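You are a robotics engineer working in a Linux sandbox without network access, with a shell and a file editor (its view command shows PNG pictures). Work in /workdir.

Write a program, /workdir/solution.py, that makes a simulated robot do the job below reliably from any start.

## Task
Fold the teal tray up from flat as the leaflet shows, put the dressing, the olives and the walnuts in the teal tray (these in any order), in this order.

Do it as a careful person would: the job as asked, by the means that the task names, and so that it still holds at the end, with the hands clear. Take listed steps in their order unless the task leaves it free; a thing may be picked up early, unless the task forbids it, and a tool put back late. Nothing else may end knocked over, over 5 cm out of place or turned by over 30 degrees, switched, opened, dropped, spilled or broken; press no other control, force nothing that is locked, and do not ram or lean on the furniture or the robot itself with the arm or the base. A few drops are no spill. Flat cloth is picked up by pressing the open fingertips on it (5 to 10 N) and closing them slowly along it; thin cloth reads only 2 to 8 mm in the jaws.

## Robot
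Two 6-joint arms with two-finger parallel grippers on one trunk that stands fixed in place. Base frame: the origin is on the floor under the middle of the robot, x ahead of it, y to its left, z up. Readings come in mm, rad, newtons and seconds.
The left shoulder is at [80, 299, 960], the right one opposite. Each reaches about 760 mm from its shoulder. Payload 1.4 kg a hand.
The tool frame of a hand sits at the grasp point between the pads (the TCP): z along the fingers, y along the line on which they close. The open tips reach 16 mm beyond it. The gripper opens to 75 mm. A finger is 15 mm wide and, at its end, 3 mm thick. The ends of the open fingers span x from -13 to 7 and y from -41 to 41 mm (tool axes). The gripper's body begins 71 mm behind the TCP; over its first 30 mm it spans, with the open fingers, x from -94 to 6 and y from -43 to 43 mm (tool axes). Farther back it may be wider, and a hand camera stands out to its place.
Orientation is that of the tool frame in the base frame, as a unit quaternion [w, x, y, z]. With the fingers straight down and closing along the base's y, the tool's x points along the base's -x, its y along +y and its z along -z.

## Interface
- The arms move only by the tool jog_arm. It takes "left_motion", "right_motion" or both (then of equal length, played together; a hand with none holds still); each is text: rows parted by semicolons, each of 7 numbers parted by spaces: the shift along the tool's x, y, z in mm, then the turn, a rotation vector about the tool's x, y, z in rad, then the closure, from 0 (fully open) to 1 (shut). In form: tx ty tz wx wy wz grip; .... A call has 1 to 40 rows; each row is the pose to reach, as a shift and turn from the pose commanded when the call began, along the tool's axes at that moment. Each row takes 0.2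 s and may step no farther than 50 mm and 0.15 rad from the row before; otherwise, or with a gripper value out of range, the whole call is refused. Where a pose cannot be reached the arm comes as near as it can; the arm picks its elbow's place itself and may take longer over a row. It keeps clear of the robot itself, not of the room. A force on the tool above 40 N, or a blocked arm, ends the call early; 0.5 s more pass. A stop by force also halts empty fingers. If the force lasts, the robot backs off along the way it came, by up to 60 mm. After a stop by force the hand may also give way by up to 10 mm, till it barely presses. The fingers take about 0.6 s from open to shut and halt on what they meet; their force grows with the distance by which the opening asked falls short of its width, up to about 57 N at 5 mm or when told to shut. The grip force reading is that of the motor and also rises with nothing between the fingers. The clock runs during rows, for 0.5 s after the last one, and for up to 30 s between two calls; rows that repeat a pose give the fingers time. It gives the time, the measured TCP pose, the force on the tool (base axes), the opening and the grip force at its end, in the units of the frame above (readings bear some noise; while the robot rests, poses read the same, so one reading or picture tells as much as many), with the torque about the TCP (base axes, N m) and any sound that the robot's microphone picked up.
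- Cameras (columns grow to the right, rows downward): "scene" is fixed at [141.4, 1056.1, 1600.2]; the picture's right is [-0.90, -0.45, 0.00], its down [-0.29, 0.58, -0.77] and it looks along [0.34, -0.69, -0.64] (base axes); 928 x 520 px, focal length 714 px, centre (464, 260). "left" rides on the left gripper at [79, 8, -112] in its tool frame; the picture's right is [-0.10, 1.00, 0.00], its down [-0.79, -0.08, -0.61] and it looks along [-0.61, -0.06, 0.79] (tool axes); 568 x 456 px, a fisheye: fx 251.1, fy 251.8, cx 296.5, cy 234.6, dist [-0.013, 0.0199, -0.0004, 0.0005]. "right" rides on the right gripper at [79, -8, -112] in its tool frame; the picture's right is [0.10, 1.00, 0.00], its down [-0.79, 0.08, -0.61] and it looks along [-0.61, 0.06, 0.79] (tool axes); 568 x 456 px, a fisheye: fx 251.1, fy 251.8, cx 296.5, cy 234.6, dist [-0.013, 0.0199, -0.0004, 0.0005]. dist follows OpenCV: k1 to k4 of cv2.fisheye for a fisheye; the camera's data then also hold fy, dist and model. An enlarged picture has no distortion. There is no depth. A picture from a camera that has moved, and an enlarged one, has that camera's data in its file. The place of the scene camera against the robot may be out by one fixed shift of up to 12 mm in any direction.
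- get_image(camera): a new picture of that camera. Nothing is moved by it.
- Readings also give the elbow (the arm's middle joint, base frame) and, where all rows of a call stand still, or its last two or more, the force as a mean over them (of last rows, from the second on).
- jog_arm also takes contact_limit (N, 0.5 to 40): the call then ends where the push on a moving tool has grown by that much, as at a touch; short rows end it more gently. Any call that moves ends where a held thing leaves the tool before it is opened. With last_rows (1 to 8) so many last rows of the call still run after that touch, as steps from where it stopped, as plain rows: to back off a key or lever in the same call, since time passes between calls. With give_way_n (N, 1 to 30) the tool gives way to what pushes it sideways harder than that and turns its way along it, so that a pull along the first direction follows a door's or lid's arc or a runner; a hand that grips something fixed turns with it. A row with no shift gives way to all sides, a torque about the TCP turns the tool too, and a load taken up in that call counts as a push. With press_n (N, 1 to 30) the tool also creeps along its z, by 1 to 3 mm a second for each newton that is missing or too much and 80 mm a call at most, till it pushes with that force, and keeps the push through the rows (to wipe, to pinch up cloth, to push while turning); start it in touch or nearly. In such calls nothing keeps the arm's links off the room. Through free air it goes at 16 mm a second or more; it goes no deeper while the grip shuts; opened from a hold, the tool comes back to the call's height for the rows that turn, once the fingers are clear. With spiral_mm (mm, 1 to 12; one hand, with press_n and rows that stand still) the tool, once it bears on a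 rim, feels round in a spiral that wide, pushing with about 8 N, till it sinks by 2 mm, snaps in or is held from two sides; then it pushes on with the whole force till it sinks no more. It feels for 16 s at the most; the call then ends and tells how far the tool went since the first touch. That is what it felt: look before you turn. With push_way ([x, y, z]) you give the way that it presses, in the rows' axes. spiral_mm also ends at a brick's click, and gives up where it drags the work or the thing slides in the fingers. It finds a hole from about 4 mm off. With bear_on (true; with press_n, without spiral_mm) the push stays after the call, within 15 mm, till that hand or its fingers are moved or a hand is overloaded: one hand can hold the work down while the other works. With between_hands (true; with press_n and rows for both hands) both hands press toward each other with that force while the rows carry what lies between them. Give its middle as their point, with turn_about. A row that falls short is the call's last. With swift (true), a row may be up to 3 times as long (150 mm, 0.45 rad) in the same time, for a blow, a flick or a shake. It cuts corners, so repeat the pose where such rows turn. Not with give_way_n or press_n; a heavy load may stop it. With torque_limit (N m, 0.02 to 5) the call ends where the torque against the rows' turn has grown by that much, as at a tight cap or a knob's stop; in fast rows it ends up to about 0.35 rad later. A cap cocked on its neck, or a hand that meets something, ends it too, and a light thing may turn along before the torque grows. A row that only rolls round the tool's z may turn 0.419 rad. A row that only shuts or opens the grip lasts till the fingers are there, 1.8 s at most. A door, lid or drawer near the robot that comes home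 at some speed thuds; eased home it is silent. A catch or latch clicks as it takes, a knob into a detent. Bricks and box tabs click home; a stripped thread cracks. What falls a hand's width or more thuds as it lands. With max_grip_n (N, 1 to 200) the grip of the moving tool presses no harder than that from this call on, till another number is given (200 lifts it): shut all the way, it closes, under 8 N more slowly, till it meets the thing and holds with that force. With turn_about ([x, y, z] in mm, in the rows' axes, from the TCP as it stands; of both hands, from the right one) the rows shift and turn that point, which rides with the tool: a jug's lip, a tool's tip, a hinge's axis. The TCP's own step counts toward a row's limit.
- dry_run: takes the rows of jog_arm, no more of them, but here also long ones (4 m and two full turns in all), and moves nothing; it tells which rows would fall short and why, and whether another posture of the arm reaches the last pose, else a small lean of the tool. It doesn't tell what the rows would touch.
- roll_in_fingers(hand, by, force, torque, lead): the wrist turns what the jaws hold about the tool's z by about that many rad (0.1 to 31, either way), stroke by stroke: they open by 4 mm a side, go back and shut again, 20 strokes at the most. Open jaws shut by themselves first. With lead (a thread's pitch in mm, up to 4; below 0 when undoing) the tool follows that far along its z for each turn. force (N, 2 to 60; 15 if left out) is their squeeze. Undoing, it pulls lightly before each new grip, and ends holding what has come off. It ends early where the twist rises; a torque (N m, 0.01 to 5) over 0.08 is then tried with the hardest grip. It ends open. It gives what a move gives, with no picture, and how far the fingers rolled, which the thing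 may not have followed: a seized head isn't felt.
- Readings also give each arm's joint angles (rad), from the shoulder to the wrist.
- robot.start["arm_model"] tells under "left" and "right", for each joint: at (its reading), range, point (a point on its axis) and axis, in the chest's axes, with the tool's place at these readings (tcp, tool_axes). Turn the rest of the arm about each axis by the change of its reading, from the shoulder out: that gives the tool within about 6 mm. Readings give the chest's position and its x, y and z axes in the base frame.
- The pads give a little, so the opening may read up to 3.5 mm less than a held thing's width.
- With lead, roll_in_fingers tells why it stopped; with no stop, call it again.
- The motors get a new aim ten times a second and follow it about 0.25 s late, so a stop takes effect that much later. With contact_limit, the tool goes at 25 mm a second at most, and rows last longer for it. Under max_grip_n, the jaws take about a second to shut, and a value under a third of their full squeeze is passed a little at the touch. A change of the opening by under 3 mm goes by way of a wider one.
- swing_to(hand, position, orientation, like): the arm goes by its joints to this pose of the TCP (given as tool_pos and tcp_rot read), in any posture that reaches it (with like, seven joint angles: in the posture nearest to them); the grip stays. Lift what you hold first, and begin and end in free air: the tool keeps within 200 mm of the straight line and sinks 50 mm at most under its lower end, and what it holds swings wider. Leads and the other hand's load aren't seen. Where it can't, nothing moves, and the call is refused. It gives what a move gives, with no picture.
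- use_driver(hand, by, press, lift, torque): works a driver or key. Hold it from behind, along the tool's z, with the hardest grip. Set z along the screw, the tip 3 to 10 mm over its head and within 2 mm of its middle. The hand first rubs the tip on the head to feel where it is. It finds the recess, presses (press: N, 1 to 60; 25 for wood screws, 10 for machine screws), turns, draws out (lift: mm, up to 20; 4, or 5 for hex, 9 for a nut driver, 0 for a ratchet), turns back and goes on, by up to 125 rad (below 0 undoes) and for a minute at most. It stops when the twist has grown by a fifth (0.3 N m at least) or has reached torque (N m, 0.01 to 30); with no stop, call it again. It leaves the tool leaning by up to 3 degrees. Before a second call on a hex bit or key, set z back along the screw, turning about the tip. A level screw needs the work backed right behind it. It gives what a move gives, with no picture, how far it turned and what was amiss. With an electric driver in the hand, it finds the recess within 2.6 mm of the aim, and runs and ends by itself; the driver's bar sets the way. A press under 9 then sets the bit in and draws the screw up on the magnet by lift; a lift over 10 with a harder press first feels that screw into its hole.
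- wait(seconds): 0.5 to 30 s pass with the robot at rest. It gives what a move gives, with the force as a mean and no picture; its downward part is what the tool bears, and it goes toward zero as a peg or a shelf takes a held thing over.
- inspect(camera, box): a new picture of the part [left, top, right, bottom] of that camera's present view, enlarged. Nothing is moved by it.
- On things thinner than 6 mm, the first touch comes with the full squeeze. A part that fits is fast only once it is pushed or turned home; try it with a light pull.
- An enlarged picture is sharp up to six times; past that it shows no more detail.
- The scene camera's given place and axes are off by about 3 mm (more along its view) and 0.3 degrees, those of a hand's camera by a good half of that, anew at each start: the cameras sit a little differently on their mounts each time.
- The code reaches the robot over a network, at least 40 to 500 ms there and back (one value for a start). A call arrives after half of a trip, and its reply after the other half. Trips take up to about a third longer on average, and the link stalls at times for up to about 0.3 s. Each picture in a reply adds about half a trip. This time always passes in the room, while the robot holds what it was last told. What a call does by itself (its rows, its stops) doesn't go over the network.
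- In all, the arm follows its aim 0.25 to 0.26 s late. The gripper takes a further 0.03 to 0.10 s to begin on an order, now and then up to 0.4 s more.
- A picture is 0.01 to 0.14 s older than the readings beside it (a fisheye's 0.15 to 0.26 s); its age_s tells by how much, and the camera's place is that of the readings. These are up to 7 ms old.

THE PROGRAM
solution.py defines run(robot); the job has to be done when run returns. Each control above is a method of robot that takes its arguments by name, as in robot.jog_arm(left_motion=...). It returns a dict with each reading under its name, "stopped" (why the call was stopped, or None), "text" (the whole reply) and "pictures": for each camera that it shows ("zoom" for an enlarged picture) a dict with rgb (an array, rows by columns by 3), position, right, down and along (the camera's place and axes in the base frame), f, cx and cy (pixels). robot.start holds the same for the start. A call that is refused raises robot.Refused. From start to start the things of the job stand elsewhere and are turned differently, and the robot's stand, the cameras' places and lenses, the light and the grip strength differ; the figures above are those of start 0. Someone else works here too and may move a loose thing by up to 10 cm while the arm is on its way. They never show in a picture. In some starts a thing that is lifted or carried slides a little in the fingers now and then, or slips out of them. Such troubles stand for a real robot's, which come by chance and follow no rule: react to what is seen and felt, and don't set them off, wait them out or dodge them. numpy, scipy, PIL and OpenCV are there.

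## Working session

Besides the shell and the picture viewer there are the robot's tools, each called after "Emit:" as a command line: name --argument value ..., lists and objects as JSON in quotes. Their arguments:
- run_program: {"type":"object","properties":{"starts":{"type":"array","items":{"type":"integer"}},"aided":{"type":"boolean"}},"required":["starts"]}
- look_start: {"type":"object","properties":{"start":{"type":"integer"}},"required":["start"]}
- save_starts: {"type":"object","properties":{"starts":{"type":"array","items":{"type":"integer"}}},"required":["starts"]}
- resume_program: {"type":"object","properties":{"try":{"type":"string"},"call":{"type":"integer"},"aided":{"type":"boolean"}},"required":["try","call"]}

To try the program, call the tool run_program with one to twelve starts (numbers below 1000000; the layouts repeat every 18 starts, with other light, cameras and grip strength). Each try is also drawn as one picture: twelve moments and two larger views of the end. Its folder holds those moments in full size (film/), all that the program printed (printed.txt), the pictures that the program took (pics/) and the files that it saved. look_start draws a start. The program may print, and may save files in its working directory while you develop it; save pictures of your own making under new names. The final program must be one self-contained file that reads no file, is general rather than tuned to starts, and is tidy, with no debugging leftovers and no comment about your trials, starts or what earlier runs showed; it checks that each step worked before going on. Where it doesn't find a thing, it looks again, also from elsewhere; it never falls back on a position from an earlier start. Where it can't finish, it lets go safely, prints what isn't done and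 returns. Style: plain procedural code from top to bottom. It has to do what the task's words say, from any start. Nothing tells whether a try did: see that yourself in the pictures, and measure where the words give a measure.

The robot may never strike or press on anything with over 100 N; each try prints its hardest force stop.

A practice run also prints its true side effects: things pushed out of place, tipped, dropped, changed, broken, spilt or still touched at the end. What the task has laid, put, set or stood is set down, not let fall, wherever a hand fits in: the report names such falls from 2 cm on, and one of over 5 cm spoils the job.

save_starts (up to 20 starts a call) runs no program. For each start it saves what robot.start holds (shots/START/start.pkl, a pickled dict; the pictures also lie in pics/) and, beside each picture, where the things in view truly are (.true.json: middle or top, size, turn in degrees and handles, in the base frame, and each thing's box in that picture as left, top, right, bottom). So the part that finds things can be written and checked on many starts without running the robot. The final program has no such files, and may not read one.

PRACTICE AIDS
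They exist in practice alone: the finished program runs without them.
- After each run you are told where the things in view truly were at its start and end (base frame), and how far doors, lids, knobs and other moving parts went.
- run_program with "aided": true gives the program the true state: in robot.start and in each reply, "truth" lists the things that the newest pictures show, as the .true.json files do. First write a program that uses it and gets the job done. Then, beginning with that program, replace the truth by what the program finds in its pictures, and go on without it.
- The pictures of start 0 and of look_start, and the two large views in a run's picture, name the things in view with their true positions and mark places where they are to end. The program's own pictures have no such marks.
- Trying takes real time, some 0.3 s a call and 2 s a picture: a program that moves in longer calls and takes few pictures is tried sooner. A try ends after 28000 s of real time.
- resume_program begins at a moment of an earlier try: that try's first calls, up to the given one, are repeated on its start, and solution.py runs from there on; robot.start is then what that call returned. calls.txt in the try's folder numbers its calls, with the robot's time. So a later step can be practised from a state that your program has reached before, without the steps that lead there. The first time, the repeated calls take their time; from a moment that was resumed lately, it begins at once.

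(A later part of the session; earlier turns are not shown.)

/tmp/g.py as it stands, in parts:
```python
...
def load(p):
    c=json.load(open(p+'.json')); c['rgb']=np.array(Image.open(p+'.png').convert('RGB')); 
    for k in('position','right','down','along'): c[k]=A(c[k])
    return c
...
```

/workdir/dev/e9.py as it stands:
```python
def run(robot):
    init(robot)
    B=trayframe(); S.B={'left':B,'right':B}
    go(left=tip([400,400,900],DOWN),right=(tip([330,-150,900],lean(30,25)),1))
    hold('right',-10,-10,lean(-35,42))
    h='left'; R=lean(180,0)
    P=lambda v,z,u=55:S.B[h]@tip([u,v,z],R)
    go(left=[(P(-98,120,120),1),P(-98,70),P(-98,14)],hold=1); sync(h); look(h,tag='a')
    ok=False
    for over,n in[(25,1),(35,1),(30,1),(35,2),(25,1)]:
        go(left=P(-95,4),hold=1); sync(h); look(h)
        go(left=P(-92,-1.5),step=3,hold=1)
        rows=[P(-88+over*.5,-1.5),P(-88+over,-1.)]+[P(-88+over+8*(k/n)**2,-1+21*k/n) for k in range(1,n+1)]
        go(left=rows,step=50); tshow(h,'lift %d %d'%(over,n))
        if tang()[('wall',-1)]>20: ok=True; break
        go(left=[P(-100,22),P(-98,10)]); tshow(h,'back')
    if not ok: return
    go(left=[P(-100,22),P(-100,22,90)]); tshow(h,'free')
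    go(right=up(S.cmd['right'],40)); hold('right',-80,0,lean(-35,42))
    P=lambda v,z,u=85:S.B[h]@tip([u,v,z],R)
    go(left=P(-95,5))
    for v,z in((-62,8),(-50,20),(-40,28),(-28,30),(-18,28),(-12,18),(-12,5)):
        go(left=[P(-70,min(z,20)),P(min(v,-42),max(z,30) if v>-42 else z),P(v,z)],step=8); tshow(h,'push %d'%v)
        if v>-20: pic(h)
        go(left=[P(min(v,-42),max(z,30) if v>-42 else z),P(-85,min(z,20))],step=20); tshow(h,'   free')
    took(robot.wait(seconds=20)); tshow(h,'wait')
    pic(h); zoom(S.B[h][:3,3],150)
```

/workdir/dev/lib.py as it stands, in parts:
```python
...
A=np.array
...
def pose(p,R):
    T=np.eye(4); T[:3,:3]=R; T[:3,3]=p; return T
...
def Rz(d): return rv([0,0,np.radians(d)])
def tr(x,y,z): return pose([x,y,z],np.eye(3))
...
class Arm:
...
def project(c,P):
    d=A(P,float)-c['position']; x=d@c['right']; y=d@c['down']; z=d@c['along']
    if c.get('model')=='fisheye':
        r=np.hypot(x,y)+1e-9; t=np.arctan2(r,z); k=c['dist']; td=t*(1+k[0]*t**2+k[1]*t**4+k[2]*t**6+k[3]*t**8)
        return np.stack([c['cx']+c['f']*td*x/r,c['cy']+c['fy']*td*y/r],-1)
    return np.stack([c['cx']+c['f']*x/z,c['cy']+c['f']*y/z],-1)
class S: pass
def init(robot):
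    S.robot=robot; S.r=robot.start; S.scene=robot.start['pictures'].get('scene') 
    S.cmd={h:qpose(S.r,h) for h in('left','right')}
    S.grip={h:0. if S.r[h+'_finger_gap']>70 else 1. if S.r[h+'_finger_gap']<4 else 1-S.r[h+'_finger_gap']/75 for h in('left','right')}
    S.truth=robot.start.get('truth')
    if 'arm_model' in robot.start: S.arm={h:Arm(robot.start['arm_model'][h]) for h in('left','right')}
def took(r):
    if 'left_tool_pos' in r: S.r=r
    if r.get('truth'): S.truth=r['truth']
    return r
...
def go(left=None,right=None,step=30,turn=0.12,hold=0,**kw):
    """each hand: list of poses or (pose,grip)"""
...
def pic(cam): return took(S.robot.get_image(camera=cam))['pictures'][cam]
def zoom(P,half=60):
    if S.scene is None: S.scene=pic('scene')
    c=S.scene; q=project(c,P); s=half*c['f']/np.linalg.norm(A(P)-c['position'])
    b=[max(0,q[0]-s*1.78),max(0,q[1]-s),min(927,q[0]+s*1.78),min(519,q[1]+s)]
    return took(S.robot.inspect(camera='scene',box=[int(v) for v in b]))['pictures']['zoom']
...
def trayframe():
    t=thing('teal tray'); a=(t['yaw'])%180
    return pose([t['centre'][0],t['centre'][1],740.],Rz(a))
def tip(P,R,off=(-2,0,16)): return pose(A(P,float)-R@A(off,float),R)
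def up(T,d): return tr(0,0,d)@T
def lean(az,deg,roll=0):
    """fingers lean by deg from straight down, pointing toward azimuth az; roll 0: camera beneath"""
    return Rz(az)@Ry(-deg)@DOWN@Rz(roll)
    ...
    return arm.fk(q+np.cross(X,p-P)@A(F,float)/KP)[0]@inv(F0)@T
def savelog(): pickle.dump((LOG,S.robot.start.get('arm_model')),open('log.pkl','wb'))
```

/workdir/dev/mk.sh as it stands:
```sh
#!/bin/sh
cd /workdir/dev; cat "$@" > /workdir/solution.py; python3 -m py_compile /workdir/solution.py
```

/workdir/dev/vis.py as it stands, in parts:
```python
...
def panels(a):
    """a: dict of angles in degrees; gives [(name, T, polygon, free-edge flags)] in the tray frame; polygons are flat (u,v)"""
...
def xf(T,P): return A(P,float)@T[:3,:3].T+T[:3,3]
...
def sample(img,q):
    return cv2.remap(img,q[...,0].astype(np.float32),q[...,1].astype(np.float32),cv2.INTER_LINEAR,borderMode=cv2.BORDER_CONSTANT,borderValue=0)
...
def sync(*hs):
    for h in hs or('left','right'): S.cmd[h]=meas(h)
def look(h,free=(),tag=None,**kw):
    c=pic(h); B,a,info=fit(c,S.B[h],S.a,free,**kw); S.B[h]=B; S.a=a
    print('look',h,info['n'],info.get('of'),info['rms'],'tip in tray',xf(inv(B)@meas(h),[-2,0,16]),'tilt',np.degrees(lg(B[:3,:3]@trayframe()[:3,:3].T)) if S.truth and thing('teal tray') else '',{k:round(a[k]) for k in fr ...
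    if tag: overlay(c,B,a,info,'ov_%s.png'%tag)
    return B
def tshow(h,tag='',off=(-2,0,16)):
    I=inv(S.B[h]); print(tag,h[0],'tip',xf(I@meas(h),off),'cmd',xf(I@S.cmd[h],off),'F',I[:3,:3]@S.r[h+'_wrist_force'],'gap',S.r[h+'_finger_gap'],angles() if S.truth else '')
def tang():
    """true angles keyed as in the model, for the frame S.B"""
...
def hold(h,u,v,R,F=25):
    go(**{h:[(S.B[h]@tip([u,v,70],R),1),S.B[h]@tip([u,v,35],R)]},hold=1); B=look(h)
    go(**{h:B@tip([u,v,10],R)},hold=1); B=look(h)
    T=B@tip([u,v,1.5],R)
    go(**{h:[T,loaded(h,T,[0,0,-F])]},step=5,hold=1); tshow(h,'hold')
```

```bash
cd /workdir/dev; python3 - <<'EOF'
import pickle
s=pickle.load(open('../shots/2/start.pkl','rb'))
m=s['arm_model']
import json
m=json.loads(json.dumps(m,default=lambda a:a.tolist()))
print(m['left'])
t=open('lib.py').read()
t=t.replace("    if 'arm_model' in robot.start: S.arm={h:Arm(robot.start['arm_model'][h]) for h in('left','right')}","    S.model=robot.start.get('arm_model',MODEL); S.arm={h:Arm(S.model[h]) for h in('left','right')}")
t=t.replace("S.robot.start.get('arm_model')","S.model")
t+='MODEL='+repr({h:m[h] for h in('left','right')})+'\n'
open('lib.py','w').write(t)
EOF
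cat > e10.py <<'EOF'
def run(robot):
    init(robot)
    B=trayframe(); S.B={'left':B,'right':B}
    go(left=up(S.cmd['left'],60)); go(left=tr(0,70,0)@S.cmd['left'],right=up(S.cmd['right'],60),hold=1); sync()
    hold('right',-75,0,lean(-35,42),22)
    h='left'; R=lean(180,0)
    P=lambda v,z,u=85:S.B[h]@tip([u,v,z],R)
    go(left=[P(-100,50),P(-100,10)],hold=1); S.a={('wall',-1):16}; look(h,[('wall',-1)])
    go(left=P(-95,5))
    for v,z in((-62,8),(-50,20),(-40,28),(-28,30),(-18,28),(-12,18),(-12,5)):
        go(left=[P(-70,min(z,20)),P(min(v,-42),max(z,30) if v>-42 else z),P(v,z)],step=8); tshow(h,'push %d'%v)
        if v>-20: pic(h)
        go(left=[P(min(v,-42),max(z,30) if v>-42 else z),P(-85,min(z,20))],step=20); tshow(h,'   free')
    took(robot.wait(seconds=20)); tshow(h,'wait')
    pic(h); zoom(S.B[h][:3,3],150)
EOF
./mk.sh lib.py vis.py e10.py
```

```text
{'at': [0.68818, 0.13422, 0.0, 1.54409, 1.46311, 1.56731, 0.68557], 'range': [[-2.58309, 3.01942], [-1.53589, 2.05949], [0.0, 0.0], [0.03491, 3.05433], [-1.53589, 1.53589], [0.03491, 3.10669], [-2.05949, 2.05949]], 'point': [[60.0, 300.0, -40.9], [75.4, 287.3, 0.0], [75.4, 287.3, 0.0], [102.7, 264.8, 261.6], [295.9, 106.0, 295.0], [326.4, 81.0, 221.0], [295.8, 106.0, 185.7]], 'axis': [[0.0, 0.0, -1.0], [0.6351, 0.7724, 0.0], [0.0, 0.0, 0.0], [0.6351, 0.7724, 0.0], [0.6351, 0.7724, 0.0], [0.7724, -0.6351, 0.0002], [0.002, 0.0028, 1.0]], 'slides': [False, False, False, False, False, False, False], 'tcp': [251.5, 105.7, 54.8], 'tool_axes': [[-1.0, 0.0027, 0.002], [0.0026, 1.0, -0.0028], [-0.002, -0.0028, -1.0]]}
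```

Emit:
resume_program --try "012_start2" --call 40 --aided true

```text
start 2: the program ran to its end; ended at 109 s after 31 calls; force stops 0; side effects: topping tray is still touched; picture: runs/016_start2/film.png
truly, at the start (base frame, mm): teal tray middle [413.0, 118.0, 741.0], turned -82.0 degrees; dressing middle [659.0, -130.0, 796.0], turned -46.0 degrees; teal tray inside top [417.0, 118.0, 742.0], turned -82.0 degrees; olives middle [667.0, -209.0, 790.0], turned -38.0 degrees; walnuts middle [675.0, -289.0, 783.0], turned -30.0 degrees; teal tray front wall middle [347.0, 109.0, 741.0], turned to -0.0 degrees (shut 90.0, open 0.0); teal tray left front ear middle [332.0, 230.0, 741.0], turned to 0.0 degrees (shut 90.0, open 0.0); teal tray right front ear middle [365.0, -12.0, 741.0], turned to 0.0 degrees (shut 90.0, open 0.0); teal tray left outer wall middle [396.0, 244.0, 741.0], turned to 0.0 degrees (shut 90.0, open 0.0); teal tray right outer wall middle [431.0, -8.0, 741.0], turned to 0.0 degrees (shut 90.0, open 0.0); teal tray left wall top middle [393.0, 267.0, 741.0], turned to -0.0 degrees (shut 90.0, open 0.0); teal tray right wall top middle [434.0, -31.0, 741.0], turned to -0.0 degrees (shut 90.0, open 0.0); teal tray back wall middle [480.0, 127.0, 741.0], turned to -0.0 degrees (shut 90.0, open 0.0); teal tray left inner wall middle [390.0, 289.0, 741.0], turned to -0.0 degrees (shut 90.0, open 0.0); teal tray right inner wall middle [437.0, -53.0, 741.0], turned to -0.0 degrees (shut 90.0, open 0.0); teal tray left back ear middle [461.0, 248.0, 741.0], turned to 0.0 degrees (shut 90.0, open 0.0)
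truly, at the end (base frame, mm): teal tray middle [413.0, 134.0, 741.0], turned -79.0 degrees; dressing middle [659.0, -130.0, 796.0], turned -46.0 degrees; teal tray inside top [417.0, 134.0, 742.0], turned -79.0 degrees; olives middle [667.0, -209.0, 790.0], turned -38.0 degrees; walnuts middle [675.0, -289.0, 783.0], turned -30.0 degrees; teal tray right outer wall middle [438.0, 9.0, 741.0], turned to 0.1 degrees (shut 90.0, open 0.0); teal tray left back ear middle [453.0, 267.0, 745.0], turned to 0.0 degrees (shut 90.0, open 0.0); teal tray right wall top middle [443.0, -14.0, 741.0], turned to -0.0 degrees (shut 90.0, open 0.0); teal tray right front ear middle [373.0, 0.0, 741.0], turned to 0.2 degrees (shut 90.0, open 0.0); teal tray right back ear middle [501.0, 26.0, 745.0], turned to 0.0 degrees (shut 90.0, open 0.0); teal tray back wall middle [478.0, 147.0, 746.0], turned to 12.5 degrees (shut 90.0, open 0.0); teal tray right inner wall middle [447.0, -36.0, 741.0], turned to -0.0 degrees (shut 90.0, open 0.0); teal tray front wall middle [347.0, 120.0, 741.0], turned to 0.1 degrees (shut 90.0, open 0.0); teal tray left outer wall middle [388.0, 258.0, 741.0], turned to 0.4 degrees (shut 90.0, open 0.0); teal tray left wall top middle [384.0, 281.0, 741.0], turned to -0.0 degrees (shut 90.0, open 0.0); teal tray left inner wall middle [379.0, 303.0, 741.0], turned to -0.0 degrees (shut 90.0, open 0.0)
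truly, parts that move: teal tray front wall turns from 90 (shut) to 0 (open) degrees: -0 at the start, -0 to 0.1 on the way, 0.1 at the end; teal tray left front ear turns from 90 (shut) to 0 (open) degrees: 0 at the start, 0 to 0.3 on the way, 0.3 at the end; teal tray right front ear turns from 90 (shut) to 0 (open) degrees: 0 at the start, 0 to 0.2 on the way, 0.2 at the end; teal tray left outer wall turns from 90 (shut) to 0 (open) degrees: 0 at the start, 0 to 0.4 on the way, 0.4 at the end; teal tray right outer wall turns from 90 (shut) to 0 (open) degrees: 0 at the start, 0 to 0.1 on the way, 0.1 at the end; teal tray left wall top turns from 90 (shut) to 0 (open) degrees: -0 at the start, -0 to -0 on the way, -0 at the end; teal tray right wall top turns from 90 (shut) to 0 (open) degrees: -0 at the start, -0 to -0 on the way, -0 at the end; teal tray back wall turns from 90 (shut) to 0 (open) degrees: -0 at the start, -0 to 40.5 on the way, 12.5 at the end
1  -3. ] cmd [-110.2   52.1  -35.8] F [-0.8 -0.1 19.1] gap 0.0 [419, 134, 741] -82 t0| W 0 16 | +e ? 0 o0 t-0 i-0 | -e 0 0 o0 t0 i-0
look left 114 115 0.15 tip in tray [  86.  -101.    13.4] tilt [-1.3  0.5 -0.3] {('wall', -1): 15}
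push -62 l tip [ 86.5 -77.9  11. ] cmd [ 85. -62.   8.] F [ 0.7 -5.   0.6] gap 0.0 [415, 133, 741] -80 t0| W 0 19 | +e ? 0 o0 t-0 i-0 | -e 0 0 o0 t0 i-0
   free l tip [ 84.3 -85.   10.1] cmd [ 85. -85.   8.] F [0.9 3.4 1.7] gap 0.0 [415, 133, 741] -80 t0| W 0 17 | +e ? 0 o0 t-0 i-0 | -e 0 0 o0 t0 i-0
push -50 l tip [ 85.6 -50.2  22.3] cmd [ 85. -50.  20.] F [-0.8 -2.9 -0.1] gap 0.0 [415, 133, 741] -80 t0| W 0 17 | +e ? 0 o0 t-0 i-0 | -e 0 0 o0 t0 i-0
   free l tip [ 86.  -84.   22.9] cmd [ 85. -85.  20.] F [1.5 2.4 1.1] gap 0.0 [415, 133, 741] -80 t0| W 0 17 | +e ? 0 o0 t-0 i-0 | -e 0 0 o0 t0 i-0
push -40 l tip [ 86.  -39.8  29.3] cmd [ 85. -40.  28.] F [ 0.2 -1.4  1.6] gap 0.0 [415, 133, 741] -80 t0| W 0 17 | +e ? 0 o0 t-0 i-0 | -e 0 0 o0 t0 i-0
   free l tip [ 84.4 -85.1  22.4] cmd [ 85. -85.  20.] F [2.1 3.8 0.7] gap 0.0 [415, 133, 741] -80 t0| W 0 17 | +e ? 0 o0 t-0 i-0 | -e 0 0 o0 t0 i-0
push -28 l tip [ 86.4 -28.4  33.2] cmd [ 85. -28.  30.] F [-1.1 -2.8 -1.6] gap 0.0 [415, 133, 741] -80 t0| W 0 17 | +e ? 0 o0 t-0 i-0 | -e 0 0 o0 t0 i-0
   free l tip [ 86.8 -86.2  23.2] cmd [ 85. -85.  20.] F [1.3 3.8 0.2] gap 0.0 [415, 133, 741] -80 t0| W 0 17 | +e ? 0 o0 t-0 i-0 | -e 0 0 o0 t-0 i-0
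push -18 l tip [ 86.1 -18.8  29.2] cmd [ 85. -18.  28.] F [-0.9 -3.2 -1.5] gap 0.0 [415, 133, 741] -80 t0| W 0 17 | +e ? 0 o0 t-0 i-0 | -e 0 0 o0 t-0 i-0
   free l tip [ 84.2 -83.9  22.1] cmd [ 85. -85.  20.] F [1.8 3.1 0.8] gap 0.0 [415, 133, 741] -80 t0| W 0 17 | +e ? 0 o0 t-0 i-0 | -e 0 0 o0 t-0 i-0
push -12 l tip [ 86.4 -11.2  18.5] cmd [ 85. -12.  18.] F [-1.2 -1.7 -0.7] gap 0.0 [415, 133, 741] -80 t0| W ? 17 | +e 0 0 o0 t-0 i-0 | -e 0 0 o0 t-0 i-0
   free l tip [ 85.3 -85.1  19.7] cmd [ 85. -85.  18.] F [0.9 3.8 0.5] gap 0.0 [415, 133, 741] -80 t0| W 0 17 | +e ? 0 o0 t-0 i-0 | -e 0 0 o0 t-0 i-0
push -12 l tip [ 85.  -11.5   7.1] cmd [ 85. -12.   5.] F [ 0.4 -2.  -0.7] gap 0.0 [413, 133, 741] -79 t0| W ? 17 | +e 0 0 o0 t-0 i-0 | -e 0 0 o0 t-0 i-0
   free l tip [ 84.9 -84.8   7.8] cmd [ 85. -85.   5.] F [2.2 3.7 0.5] gap 0.0 [413, 133, 741] -79 t0| W 0 12 | +e ? 0 o0 t-0 i-0 | -e 0 0 o0 t-0 i-0
wait l tip [ 85.  -85.8   8.1] cmd [ 85. -85.   5.] F [0.9 0.1 0. ] gap 0.0 [413, 134, 741] -79 t0| W 0 12 | +e ? 0 o0 t-0 i-0 | -e 0 0 o0 t-0 i-0
```

```bash
cd /workdir/dev; python3 - <<'EOF'
s=open('e10.py').read()
a=s.index("    go(left=P(-95,5))"); b=s.index("    took(robot.wait")
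s=s[:a]+"""    go(left=P(-95,2)); k=('wall',-1)
    def arc(a,r=34,extra=10):
        a=np.radians(a); return P(-46-r*np.cos(a)+(extra-3)*np.sin(a),r*np.sin(a)-extra*0.2*max(0,-np.cos(a)))
    go(left=[P(-70,2),P(-64,14),P(-55,20)],step=6); tshow(h,'lift')
    for a in(70,90,105,120,140,160):
        go(left=[arc(x) for x in range(60,a+1,5)],step=8); tshow(h,'push %d'%a)
        if a>100: pic(h)
        go(left=[arc(x) for x in range(a,59,-10)]+[P(-90,15)],step=20); tshow(h,'   free')
        go(left=P(-62,15))
    go(left=P(-90,15))
"""+s[b:]
open('e10.py','w').write(s)
EOF
./mk.sh lib.py vis.py e10.py
```

```text
(no output)
```

Emit:
resume_program --try "012_start2" --call 40 --aided true

```text
start 2: the program ran to its end; ended at 123 s after 38 calls; force stops 0; side effects: topping tray is still touched; picture: runs/017_start2/film.png
truly, at the start (base frame, mm): teal tray middle [413.0, 118.0, 741.0], turned -82.0 degrees; dressing middle [659.0, -130.0, 796.0], turned -46.0 degrees; teal tray inside top [417.0, 118.0, 742.0], turned -82.0 degrees; olives middle [667.0, -209.0, 790.0], turned -38.0 degrees; walnuts middle [675.0, -289.0, 783.0], turned -30.0 degrees; teal tray front wall middle [347.0, 109.0, 741.0], turned to -0.0 degrees (shut 90.0, open 0.0); teal tray left front ear middle [332.0, 230.0, 741.0], turned to 0.0 degrees (shut 90.0, open 0.0); teal tray right front ear middle [365.0, -12.0, 741.0], turned to 0.0 degrees (shut 90.0, open 0.0); teal tray left outer wall middle [396.0, 244.0, 741.0], turned to 0.0 degrees (shut 90.0, open 0.0); teal tray right outer wall middle [431.0, -8.0, 741.0], turned to 0.0 degrees (shut 90.0, open 0.0); teal tray left wall top middle [393.0, 267.0, 741.0], turned to -0.0 degrees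 (shut 90.0, open 0.0); teal tray right wall top middle [434.0, -31.0, 741.0], turned to -0.0 degrees (shut 90.0, open 0.0); teal tray back wall middle [480.0, 127.0, 741.0], turned to -0.0 degrees (shut 90.0, open 0.0); teal tray left inner wall middle [390.0, 289.0, 741.0], turned to -0.0 degrees (shut 90.0, open 0.0); teal tray right inner wall middle [437.0, -53.0, 741.0], turned to -0.0 degrees (shut 90.0, open 0.0); teal tray left back ear middle [461.0, 248.0, 741.0], turned to 0.0 degrees (shut 90.0, open 0.0)
truly, at the end (base frame, mm): teal tray middle [413.0, 133.0, 741.0], turned -79.0 degrees; dressing middle [659.0, -130.0, 796.0], turned -46.0 degrees; teal tray inside top [417.0, 134.0, 742.0], turned -79.0 degrees; olives middle [667.0, -209.0, 790.0], turned -38.0 degrees; walnuts middle [675.0, -289.0, 783.0], turned -30.0 degrees; teal tray right outer wall middle [438.0, 8.0, 741.0], turned to 0.1 degrees (shut 90.0, open 0.0); teal tray left back ear middle [453.0, 266.0, 746.0], turned to 0.0 degrees (shut 90.0, open 0.0); teal tray right wall top middle [442.0, -14.0, 741.0], turned to -0.0 degrees (shut 90.0, open 0.0); teal tray right front ear middle [373.0, 0.0, 741.0], turned to 0.2 degrees (shut 90.0, open 0.0); teal tray right back ear middle [500.0, 25.0, 746.0], turned to 0.0 degrees (shut 90.0, open 0.0); teal tray right inner wall middle [447.0, -37.0, 741.0], turned to -0.0 degrees (shut 90.0, open 0.0); teal tray back wall middle [478.0, 146.0, 747.0], turned to 16.4 degrees (shut 90.0, open 0.0); teal tray front wall middle [347.0, 120.0, 741.0], turned to 0.2 degrees (shut 90.0, open 0.0); teal tray left outer wall middle [389.0, 258.0, 741.0], turned to 0.3 degrees (shut 90.0, open 0.0); teal tray left wall top middle [384.0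, 281.0, 741.0], turned to -0.0 degrees (shut 90.0, open 0.0); teal tray left inner wall middle [380.0, 303.0, 741.0], turned to -0.0 degrees (shut 90.0, open 0.0)
truly, parts that move: teal tray front wall turns from 90 (shut) to 0 (open) degrees: -0 at the start, -0 to 0.2 on the way, 0.2 at the end; teal tray left front ear turns from 90 (shut) to 0 (open) degrees: 0 at the start, 0 to 0.2 on the way, 0.2 at the end; teal tray right front ear turns from 90 (shut) to 0 (open) degrees: 0 at the start, 0 to 0.2 on the way, 0.2 at the end; teal tray left outer wall turns from 90 (shut) to 0 (open) degrees: 0 at the start, 0 to 0.3 on the way, 0.3 at the end; teal tray right outer wall turns from 90 (shut) to 0 (open) degrees: 0 at the start, 0 to 0.1 on the way, 0.1 at the end; teal tray left wall top turns from 90 (shut) to 0 (open) degrees: -0 at the start, -0 to -0 on the way, -0 at the end; teal tray right wall top turns from 90 (shut) to 0 (open) degrees: -0 at the start, -0 to -0 on the way, -0 at the end; teal tray back wall turns from 90 (shut) to 0 (open) degrees: -0 at the start, -0 to 16.4 on the way, 16.4 at the end
6.   22.8] tilt [ 2.4 -6.5  2.4] {}
look right 136 188 0.53 tip in tray [-74.7  -3.3  11.6] tilt [ 2.1 -7.1  2.3] {}
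hold r tip [-78.9   6.9  -2.6] cmd [-110.2   52.1  -35.8] F [-0.6 -0.4 18.1] gap 0.0 [419, 133, 741] -82 t0| W 0 16 | +e ? 0 o0 t-0 i-0 | -e 0 0 o0 t0 i-0
look left 113 114 0.15 tip in tray [  85.7 -102.1   13.3] tilt [-1.3  0.4 -0.3] {('wall', -1): 15}
lift l tip [ 85.3 -58.1  20.4] cmd [ 85. -55.  20.] F [-1.  -3.5 -0.6] gap 0.0 [413, 133, 741] -79 t0| W 0 16 | +e ? 0 o0 t-0 i-0 | -e 0 0 o0 t0 i-0
push 70 l tip [ 85.7 -50.8  33.2] cmd [ 85.  -51.1  31.9] F [-0.5 -1.4  0.6] gap 0.0 [413, 133, 741] -79 t0| W 0 16 | +e ? 0 o0 t-0 i-0 | -e 0 0 o0 t0 i-0
   free l tip [ 83.4 -91.   18.2] cmd [ 85. -90.  15.] F [1.5 3.9 1.4] gap 0.0 [413, 133, 741] -79 t0| W 0 16 | +e ? 0 o0 t-0 i-0 | -e 0 0 o0 t0 i-0
push 90 l tip [ 85.6 -39.1  35.6] cmd [ 85. -39.  34.] F [-0.4 -3.   0.5] gap 0.0 [413, 133, 741] -79 t0| W 0 16 | +e ? 0 o0 t-0 i-0 | -e 0 0 o0 t0 i-0
   free l tip [ 85.2 -88.9  17.1] cmd [ 85. -90.  15.] F [1.7 3.1 0.5] gap 0.0 [413, 133, 741] -79 t0| W 0 16 | +e ? 0 o0 t-0 i-0 | -e 0 0 o0 t0 i-0
push 105 l tip [ 86.3 -30.2  34. ] cmd [ 85.  -30.4  32.3] F [-0.4 -2.  -1. ] gap 0.0 [413, 133, 741] -79 t0| W 0 16 | +e ? 0 o0 t-0 i-0 | -e 0 0 o0 t-0 i-0
   free l tip [ 86.1 -90.7  18.4] cmd [ 85. -90.  15.] F [1.2 2.9 0.4] gap 0.0 [413, 133, 741] -79 t0| W 0 16 | +e ? 0 o0 t-0 i-0 | -e 0 0 o0 t-0 i-0
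push 120 l tip [ 86.4 -23.1  29.4] cmd [ 85.  -22.9  28.4] F [ 0.3 -2.  -1.6] gap 0.0 [413, 133, 741] -79 t0| W 0 16 | +e ? 0 o0 t-0 i-0 | -e 0 0 o0 t-0 i-0
   free l tip [ 83.5 -89.6  17.3] cmd [ 85. -90.  15.] F [1.3 2.7 0.8] gap 0.0 [413, 133, 741] -79 t0| W 0 16 | +e ? 0 o0 t-0 i-0 | -e 0 0 o0 t-0 i-0
push 140 l tip [ 85.3 -14.3  22. ] cmd [ 85.  -15.5  20.3] F [-0.6 -0.  -0.7] gap 0.0 [413, 133, 741] -79 t0| W ? 16 | +e 0 0 o0 t-0 i-0 | -e 0 0 o0 t-0 i-0
   free l tip [ 87.  -91.6  17.3] cmd [ 85. -90.  15.] F [2.2 3.5 0.4] gap 0.0 [413, 133, 741] -79 t0| W 0 16 | +e ? 0 o0 t-0 i-0 | -e 0 0 o0 t-0 i-0
push 160 l tip [ 85.6 -12.3  12.1] cmd [ 85.  -11.7   9.7] F [1.6 2.2 0.9] gap 0.0 [413, 133, 741] -79 t0| W ? 16 | +e 0 0 o0 t-0 i-0 | -e 0 0 o0 t-0 i-0
   free l tip [ 84.6 -91.4  17.9] cmd [ 85. -90.  15.] F [1.5 3.6 1.2] gap 0.0 [413, 133, 741] -79 t0| W 0 16 | +e ? 0 o0 t-0 i-0 | -e 0 0 o0 t-0 i-0
wait l tip [ 85.7 -93.   17.5] cmd [ 85. -90.  15.] F [-0.2  1.  -0. ] gap 0.0 [413, 133, 741] -79 t0| W 0 16 | +e ? 0 o0 t-0 i-0 | -e 0 0 o0 t-0 i-0
```

```bash
cd /workdir/dev; python3 - <<'EOF'
s=open('e10.py').read()
s=s.replace("tip([u,v,z],R)","tip([u,v+35,z],R)").replace("go(left=[P(-100,50),P(-100,10)],hold=1)","go(left=[(P(-100,50),0),P(-100,14)],hold=1)").replace("P(-95,2)","P(-95,4)").replace("P(-70,2)","P(-72,4)").replace("P(-64,14),P(-55,20)","P(-66,14),P(-55,22)").replace("def arc(a,r=34,extra=10)","def arc(a,r=34,extra=12)")
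s=s.replace("tshow(h,'lift')","tshow(h,'lift'); pic(h)\n    if tang()[k]<25: return")
open('e10.py','w').write(s)
EOF
./mk.sh lib.py vis.py e10.py
```

```text
(no output)
```

Emit:
resume_program --try "012_start2" --call 40 --aided true

```text
start 2: the program ran to its end; ended at 64 s after 12 calls; force stops 0; side effects: topping tray is still touched; picture: runs/018_start2/film.png
truly, at the start (base frame, mm): teal tray middle [413.0, 118.0, 741.0], turned -82.0 degrees; dressing middle [659.0, -130.0, 796.0], turned -46.0 degrees; teal tray inside top [417.0, 118.0, 742.0], turned -82.0 degrees; olives middle [667.0, -209.0, 790.0], turned -38.0 degrees; walnuts middle [675.0, -289.0, 783.0], turned -30.0 degrees; teal tray front wall middle [347.0, 109.0, 741.0], turned to -0.0 degrees (shut 90.0, open 0.0); teal tray left front ear middle [332.0, 230.0, 741.0], turned to 0.0 degrees (shut 90.0, open 0.0); teal tray right front ear middle [365.0, -12.0, 741.0], turned to 0.0 degrees (shut 90.0, open 0.0); teal tray left outer wall middle [396.0, 244.0, 741.0], turned to 0.0 degrees (shut 90.0, open 0.0); teal tray right outer wall middle [431.0, -8.0, 741.0], turned to 0.0 degrees (shut 90.0, open 0.0); teal tray left wall top middle [393.0, 267.0, 741.0], turned to -0.0 degrees (shut 90.0, open 0.0); teal tray right wall top middle [434.0, -31.0, 741.0], turned to -0.0 degrees (shut 90.0, open 0.0); teal tray back wall middle [480.0, 127.0, 741.0], turned to -0.0 degrees (shut 90.0, open 0.0); teal tray left inner wall middle [390.0, 289.0, 741.0], turned to -0.0 degrees (shut 90.0, open 0.0); teal tray right inner wall middle [437.0, -53.0, 741.0], turned to -0.0 degrees (shut 90.0, open 0.0); teal tray left back ear middle [461.0, 248.0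, 741.0], turned to 0.0 degrees (shut 90.0, open 0.0)
truly, at the end (base frame, mm): teal tray middle [415.0, 134.0, 741.0], turned -80.0 degrees; dressing middle [659.0, -130.0, 796.0], turned -46.0 degrees; teal tray inside top [419.0, 135.0, 742.0], turned -80.0 degrees; olives middle [667.0, -209.0, 790.0], turned -38.0 degrees; walnuts middle [675.0, -289.0, 783.0], turned -30.0 degrees; teal tray right outer wall middle [438.0, 9.0, 741.0], turned to 0.1 degrees (shut 90.0, open 0.0); teal tray left back ear middle [458.0, 266.0, 746.0], turned to 0.0 degrees (shut 90.0, open 0.0); teal tray left outer wall middle [393.0, 259.0, 741.0], turned to 0.3 degrees (shut 90.0, open 0.0); teal tray right wall top middle [442.0, -14.0, 741.0], turned to 0.0 degrees (shut 90.0, open 0.0); teal tray right front ear middle [373.0, 2.0, 741.0], turned to 0.2 degrees (shut 90.0, open 0.0); teal tray left wall top middle [389.0, 282.0, 741.0], turned to -0.0 degrees (shut 90.0, open 0.0); teal tray right back ear middle [500.0, 25.0, 746.0], turned to 0.0 degrees (shut 90.0, open 0.0); teal tray right inner wall middle [446.0, -36.0, 741.0], turned to -0.0 degrees (shut 90.0, open 0.0); teal tray left inner wall middle [385.0, 304.0, 741.0], turned to -0.0 degrees (shut 90.0, open 0.0); teal tray back wall middle [481.0, 146.0, 747.0], turned to 16.1 degrees (shut 90.0, open 0.0); teal tray front wall middle [349.0, 122.0, 741.0], turned to 0.1 degrees (shut 90.0, open 0.0)
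truly, parts that move: teal tray front wall turns from 90 (shut) to 0 (open) degrees: -0 at the start, -0 to 0.1 on the way, 0.1 at the end; teal tray left front ear turns from 90 (shut) to 0 (open) degrees: 0 at the start, 0 to 0 on the way, 0 at the end; teal tray right front ear turns from 90 (shut) to 0 (open) degrees: 0 at the start, 0 to 0.2 on the way, 0.2 at the end; teal tray left outer wall turns from 90 (shut) to 0 (open) degrees: 0 at the start, 0 to 0.3 on the way, 0.3 at the end; teal tray right outer wall turns from 90 (shut) to 0 (open) degrees: 0 at the start, 0 to 0.1 on the way, 0.1 at the end; teal tray left wall top turns from 90 (shut) to 0 (open) degrees: -0 at the start, -0 to -0 on the way, -0 at the end; teal tray right wall top turns from 90 (shut) to 0 (open) degrees: -0 at the start, -0 to -0 on the way, 0 at the end; teal tray back wall turns from 90 (shut) to 0 (open) degrees: -0 at the start, -0 to 16.1 on the way, 16.1 at the end
look right 149 197 0.45 tip in tray [-81.9  -5.6  21.6] tilt [ 2.3 -6.6  2.3] {}
look right 137 186 0.53 tip in tray [-74.2  -4.1  11.6] tilt [ 2.1 -6.9  2.3] {}
hold r tip [-79.5   5.8  -3. ] cmd [-110.2   51.8  -35.8] F [-1.   0.2 19.8] gap 0.0 [420, 134, 741] -82 t0| W 0 16 | +e ? 0 o0 t-0 i-0 | -e 0 0 o0 t0 i-0
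look left 120 121 0.21 tip in tray [ 86.5 -66.8  18.1] tilt [-1.3  0.6 -0.3] {('wall', -1): 15}
lift l tip [ 85.5 -22.2  23.6] cmd [ 85. -20.  22.] F [-1.3 -2.9 -0.9] gap 75.0 [415, 134, 741] -80 t0| W 0 16 | +e ? 0 o0 t-0 i-0 | -e 0 0 o0 t0 i-0
```

```bash
cd /workdir/dev; cat > ortho.py <<'EOF'
exec(open('lib.py').read()); exec(open('vis.py').read())
import glob
tiles=[]
for s in range(18):
    st=pickle.load(open(f'../shots/{s}/start.pkl','rb'))
    tru={}
    for f in glob.glob(f'../shots/{s}/pics/*.true.json'):
        d=json.load(open(f))
        for t in (d if isinstance(d,list) else d.get('things',d)): tru[t['name']]=t
    k=3.6
    xs=np.arange(1050,0,-k); ys=np.arange(750,-600,-k)
    X,Y=np.meshgrid(xs,ys,indexing='ij'); P=np.stack([X,Y,np.full_like(X,740)],-1)
    im=None
    for cam in('scene',):
        c=st['pictures'][cam]; q=project(c,P); im=sample(c['rgb'],q)
    im=(255*(im/255.)**0.7).astype(np.uint8)
    px=lambda p:np.int32(np.stack([(750-A(p)[...,1])/k,(1050-A(p)[...,0])/k],-1))
    t=tru['teal tray']; B=pose([*t['centre'][:2],740],Rz(t['yaw']))
    for nm,T,poly,_ in panels({}): cv2.polylines(im,[px(xf(B,np.c_[poly,np.zeros(len(poly))]))],True,(255,255,0))
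    for n in('dressing','olives','walnuts'):
        if n in tru: cv2.circle(im,tuple(px(tru[n]['centre'])),int(24/k),(255,0,0))
    for n in('prep board','tray leaflet'):
        if n in tru:
            t=tru[n]; T=pose(t['centre'],Rz(t['yaw'])); a,b=A(t['size'][:2])/2
            cv2.polylines(im,[px(xf(T,[[a,b,0],[a,-b,0],[-a,-b,0],[-a,b,0]]))],True,(0,0,255))
    for y in(300,-300): cv2.circle(im,tuple(px([60,y])),4,(0,255,0),-1)
    for x in(200,400,600): cv2.line(im,tuple(px([x,20])),tuple(px([x,-20])),(255,255,255))
    cv2.putText(im,str(s),(5,20),0,0.7,(255,255,255),2)
    tiles.append(im)
    print(s,tru['teal tray']['centre'][:2],tru['teal tray']['yaw']%180,[(tru[n]['centre'][:2],tru[n]['yaw'],tru[n]['size']) for n in('tray leaflet','prep board') if n in tru])
tiles+=[tiles[0]*0]*2
cv2.imwrite('/tmp/m.png',np.vstack([np.hstack(tiles[i:i+5]) for i in range(0,20,5)])[...,::-1])
EOF
python3 ortho.py
```

```text
0 [541.0, 275.0] 82.0 []
1 [381.0, 89.0] 130.0 [([385.0, -248.0], -107.0, [104.0, 240.0, 12.0])]
2 [413.0, 118.0] 98.0 []
3 [507.0, 178.0] 58.0 [([464.0, -145.0], -75.0, [104.0, 240.0, 12.0])]
4 [437.0, 168.0] 117.0 []
5 [330.0, 266.0] 109.0 [([338.0, -179.0], -159.0, [104.0, 240.0, 12.0])]
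6 [499.0, 143.0] 133.0 []
7 [329.0, 133.0] 44.0 []
8 [460.0, 258.0] 71.0 []
9 [440.0, 118.0] 82.0 []
10 [375.0, 18.0] 94.0 []
11 [461.0, 333.0] 79.0 [([451.0, -142.0], -80.0, [104.0, 240.0, 12.0])]
12 [459.0, 199.0] 102.0 []
13 [405.0, 236.0] 59.0 []
14 [371.0, -4.0] 104.0 []
15 [482.0, 46.0] 129.0 []
16 [500.0, 98.0] 73.0 [([429.0, -283.0], 22.0, [104.0, 240.0, 12.0])]
17 [442.0, 24.0] 144.0 []
```

View /tmp/m.png

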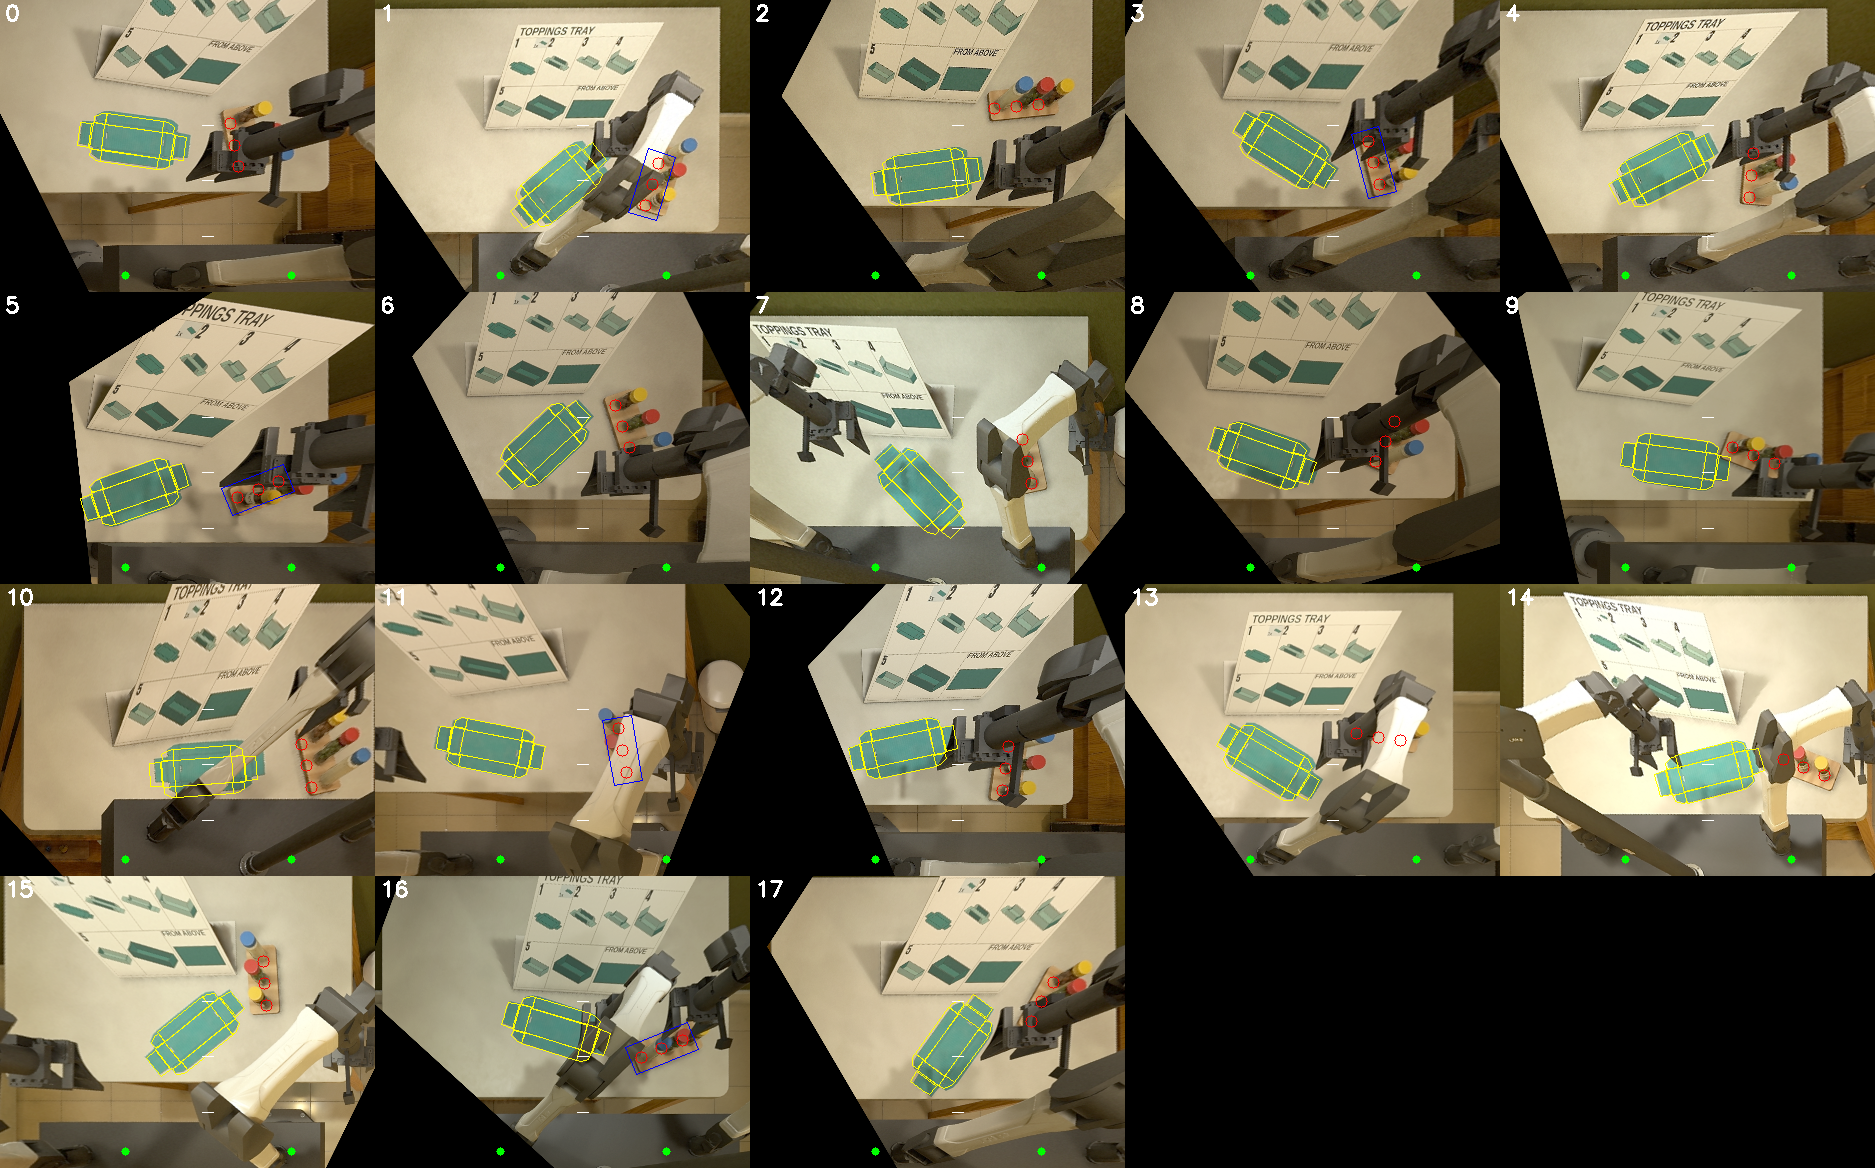

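```bash
cd /workdir/dev; cat > e10.py <<'EOF'
def run(robot):
    init(robot)
    B=trayframe(); S.B={'left':B,'right':B}; S.a={('wall',-1):16}
    go(left=up(S.cmd['left'],60)); go(left=tr(0,70,0)@S.cmd['left'],right=up(S.cmd['right'],60),hold=1); sync()
    hold('right',-85,-10,lean(-25,42),25)
    h='left'; R=lean(90,20,180)
    P=lambda v,z,u=45:S.B[h]@tip([u,v,z],R,(4,0,16))
    go(left=[P(-100,50),P(-100,14)],hold=1); look(h,[('wall',-1)],tag='a')
    go(left=P(-95,3)); k=('wall',-1)
    for p in[(-70,2),(-62,6),(-58,11),(-52,16),(-46,20),(-40,24)]:
        go(left=P(*p),step=6); tshow(h,'lift')
    pic(h)
    if tang()[k]<45: return
    def arc(a,r=32,extra=12):
        a=np.radians(a); return P(-46-r*np.cos(a)+(extra-3)*np.sin(a),r*np.sin(a)-extra*0.2*max(0,-np.cos(a)))
    for a in(90,105,120,140,160):
        go(left=[arc(x) for x in range(70,a+1,5)],step=8); tshow(h,'push %d'%a)
        if a>100: pic(h)
        go(left=[arc(x) for x in range(a,59,-10)]+[P(-85,12)],step=20); tshow(h,'   free')
        go(left=[P(-60,12),P(-48,20)],step=8)
    go(left=P(-90,15))
    took(robot.wait(seconds=20)); tshow(h,'wait')
    pic(h); zoom(S.B[h][:3,3],150)
EOF
./mk.sh lib.py vis.py e10.py
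```

```text
(no output)
```

Emit:
resume_program --try "012_start2" --call 40 --aided true

```text
start 2: the program ran to its end; ended at 69 s after 18 calls; force stops 0; side effects: topping tray is still touched; picture: runs/019_start2/film.png
truly, at the start (base frame, mm): teal tray middle [413.0, 118.0, 741.0], turned -82.0 degrees; dressing middle [659.0, -130.0, 796.0], turned -46.0 degrees; teal tray inside top [417.0, 118.0, 742.0], turned -82.0 degrees; olives middle [667.0, -209.0, 790.0], turned -38.0 degrees; walnuts middle [675.0, -289.0, 783.0], turned -30.0 degrees; teal tray front wall middle [347.0, 109.0, 741.0], turned to -0.0 degrees (shut 90.0, open 0.0); teal tray left front ear middle [332.0, 230.0, 741.0], turned to 0.0 degrees (shut 90.0, open 0.0); teal tray right front ear middle [365.0, -12.0, 741.0], turned to 0.0 degrees (shut 90.0, open 0.0); teal tray left outer wall middle [396.0, 244.0, 741.0], turned to 0.0 degrees (shut 90.0, open 0.0); teal tray right outer wall middle [431.0, -8.0, 741.0], turned to 0.0 degrees (shut 90.0, open 0.0); teal tray left wall top middle [393.0, 267.0, 741.0], turned to -0.0 degrees (shut 90.0, open 0.0); teal tray right wall top middle [434.0, -31.0, 741.0], turned to -0.0 degrees (shut 90.0, open 0.0); teal tray back wall middle [480.0, 127.0, 741.0], turned to -0.0 degrees (shut 90.0, open 0.0); teal tray left inner wall middle [390.0, 289.0, 741.0], turned to -0.0 degrees (shut 90.0, open 0.0); teal tray right inner wall middle [437.0, -53.0, 741.0], turned to -0.0 degrees (shut 90.0, open 0.0); teal tray left back ear middle [461.0, 248.0, 741.0], turned to 0.0 degrees (shut 90.0, open 0.0)
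truly, at the end (base frame, mm): teal tray middle [421.0, 135.0, 741.0], turned -82.0 degrees; dressing middle [659.0, -130.0, 796.0], turned -46.0 degrees; teal tray inside top [425.0, 136.0, 742.0], turned -82.0 degrees; olives middle [667.0, -209.0, 790.0], turned -38.0 degrees; walnuts middle [675.0, -289.0, 783.0], turned -30.0 degrees; teal tray right outer wall middle [438.0, 9.0, 741.0], turned to 0.1 degrees (shut 90.0, open 0.0); teal tray right wall top middle [441.0, -14.0, 741.0], turned to 0.0 degrees (shut 90.0, open 0.0); teal tray right back ear middle [501.0, 23.0, 746.0], turned to 0.0 degrees (shut 90.0, open 0.0); teal tray left back ear middle [468.0, 266.0, 746.0], turned to 0.0 degrees (shut 90.0, open 0.0); teal tray right front ear middle [373.0, 5.0, 741.0], turned to 0.2 degrees (shut 90.0, open 0.0); teal tray right inner wall middle [444.0, -36.0, 741.0], turned to -0.0 degrees (shut 90.0, open 0.0); teal tray left outer wall middle [403.0, 261.0, 741.0], turned to 0.1 degrees (shut 90.0, open 0.0); teal tray left wall top middle [400.0, 284.0, 741.0], turned to -0.0 degrees (shut 90.0, open 0.0); teal tray left inner wall middle [397.0, 307.0, 741.0], turned to -0.0 degrees (shut 90.0, open 0.0); teal tray back wall middle [486.0, 144.0, 747.0], turned to 15.5 degrees (shut 90.0, open 0.0); teal tray front wall middle [354.0, 126.0, 741.0], turned to 0.1 degrees (shut 90.0, open 0.0)
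truly, parts that move: teal tray front wall turns from 90 (shut) to 0 (open) degrees: -0 at the start, -0 to 0.1 on the way, 0.1 at the end; teal tray left front ear turns from 90 (shut) to 0 (open) degrees: 0 at the start, 0 to 0 on the way, 0 at the end; teal tray right front ear turns from 90 (shut) to 0 (open) degrees: 0 at the start, 0 to 0.2 on the way, 0.2 at the end; teal tray left outer wall turns from 90 (shut) to 0 (open) degrees: 0 at the start, 0 to 0.1 on the way, 0.1 at the end; teal tray right outer wall turns from 90 (shut) to 0 (open) degrees: 0 at the start, 0 to 0.1 on the way, 0.1 at the end; teal tray left wall top turns from 90 (shut) to 0 (open) degrees: -0 at the start, -0 to -0 on the way, -0 at the end; teal tray right wall top turns from 90 (shut) to 0 (open) degrees: -0 at the start, -0 to -0 on the way, 0 at the end; teal tray back wall turns from 90 (shut) to 0 (open) degrees: -0 at the start, -0 to 15.5 on the way, 15.5 at the end
look right 205 208 0.32 tip in tray [-92.1 -12.5  26.3] tilt [ 2.1 -2.5  2.5] {}
look right 204 208 0.34 tip in tray [-85.2 -12.5  10.9] tilt [ 2.1 -2.6  2.4] {}
hold r tip [-87.5  -5.5  -1.7] cmd [-123.1   36.6  -37.2] F [-0.8  1.3 22.6] gap 0.0 [421, 135, 741] -82 t0| W 0 16 | +e ? 0 o0 t-0 i-0 | -e 0 0 o0 t0 i-0
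   ! ['left hand out of reach, approached as far as the arm can: row 6 (row 6: joint 4 at its end (1 is at the shoulder); short by 4.0 mm and 0.087 rad)']
   ! ['left hand out of reach, approached as far as the arm can: row 1 (row 1: joint 4 at its end (1 is at the shoulder); short by 3.0 mm and 0.052 rad)']
look left 207 207 0.16 tip in tray [  82.1 -101.4   65.4] tilt [-1.2  0.2 -0.1] {('wall', -1): 14}
lift l tip [102.8 -79.8  49.1] cmd [ 45.  -75.6  -0.1] F [-2.3 -5.2 -0. ] gap 0.0 [421, 135, 741] -82 t0| W 0 16 | +e ? 0 o0 t-0 i-0 | -e 0 0 o0 t0 i-0
lift l tip [110.8 -75.   50.6] cmd [ 45.  -67.6   3.9] F [-2.4 -2.4  0.9] gap 0.0 [421, 135, 741] -82 t0| W 0 16 | +e ? 0 o0 t-0 i-0 | -e 0 0 o0 t0 i-0
lift l tip [114.6 -72.   54.5] cmd [ 45.  -63.6   8.9] F [-2.5 -4.5 -0.8] gap 0.0 [421, 135, 741] -82 t0| W 0 16 | +e ? 0 o0 t-0 i-0 | -e 0 0 o0 t0 i-0
lift l tip [120.9 -68.4  58. ] cmd [ 45.  -57.6  13.9] F [-2.3 -5.5 -0.8] gap 0.0 [421, 135, 741] -82 t0| W 0 16 | +e ? 0 o0 t-0 i-0 | -e 0 0 o0 t0 i-0
lift l tip [124.9 -64.8  60.7] cmd [ 45.  -51.6  17.9] F [-1.2 -6.1 -1.5] gap 0.0 [421, 135, 741] -82 t0| W 0 16 | +e ? 0 o0 t-0 i-0 | -e 0 0 o0 t0 i-0
lift l tip [131.3 -60.5  63.4] cmd [ 45.  -45.6  21.9] F [-0.4  0.8  0.6] gap 0.0 [421, 135, 741] -82 t0| W 0 16 | +e ? 0 o0 t-0 i-0 | -e 0 0 o0 t0 i-0
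```

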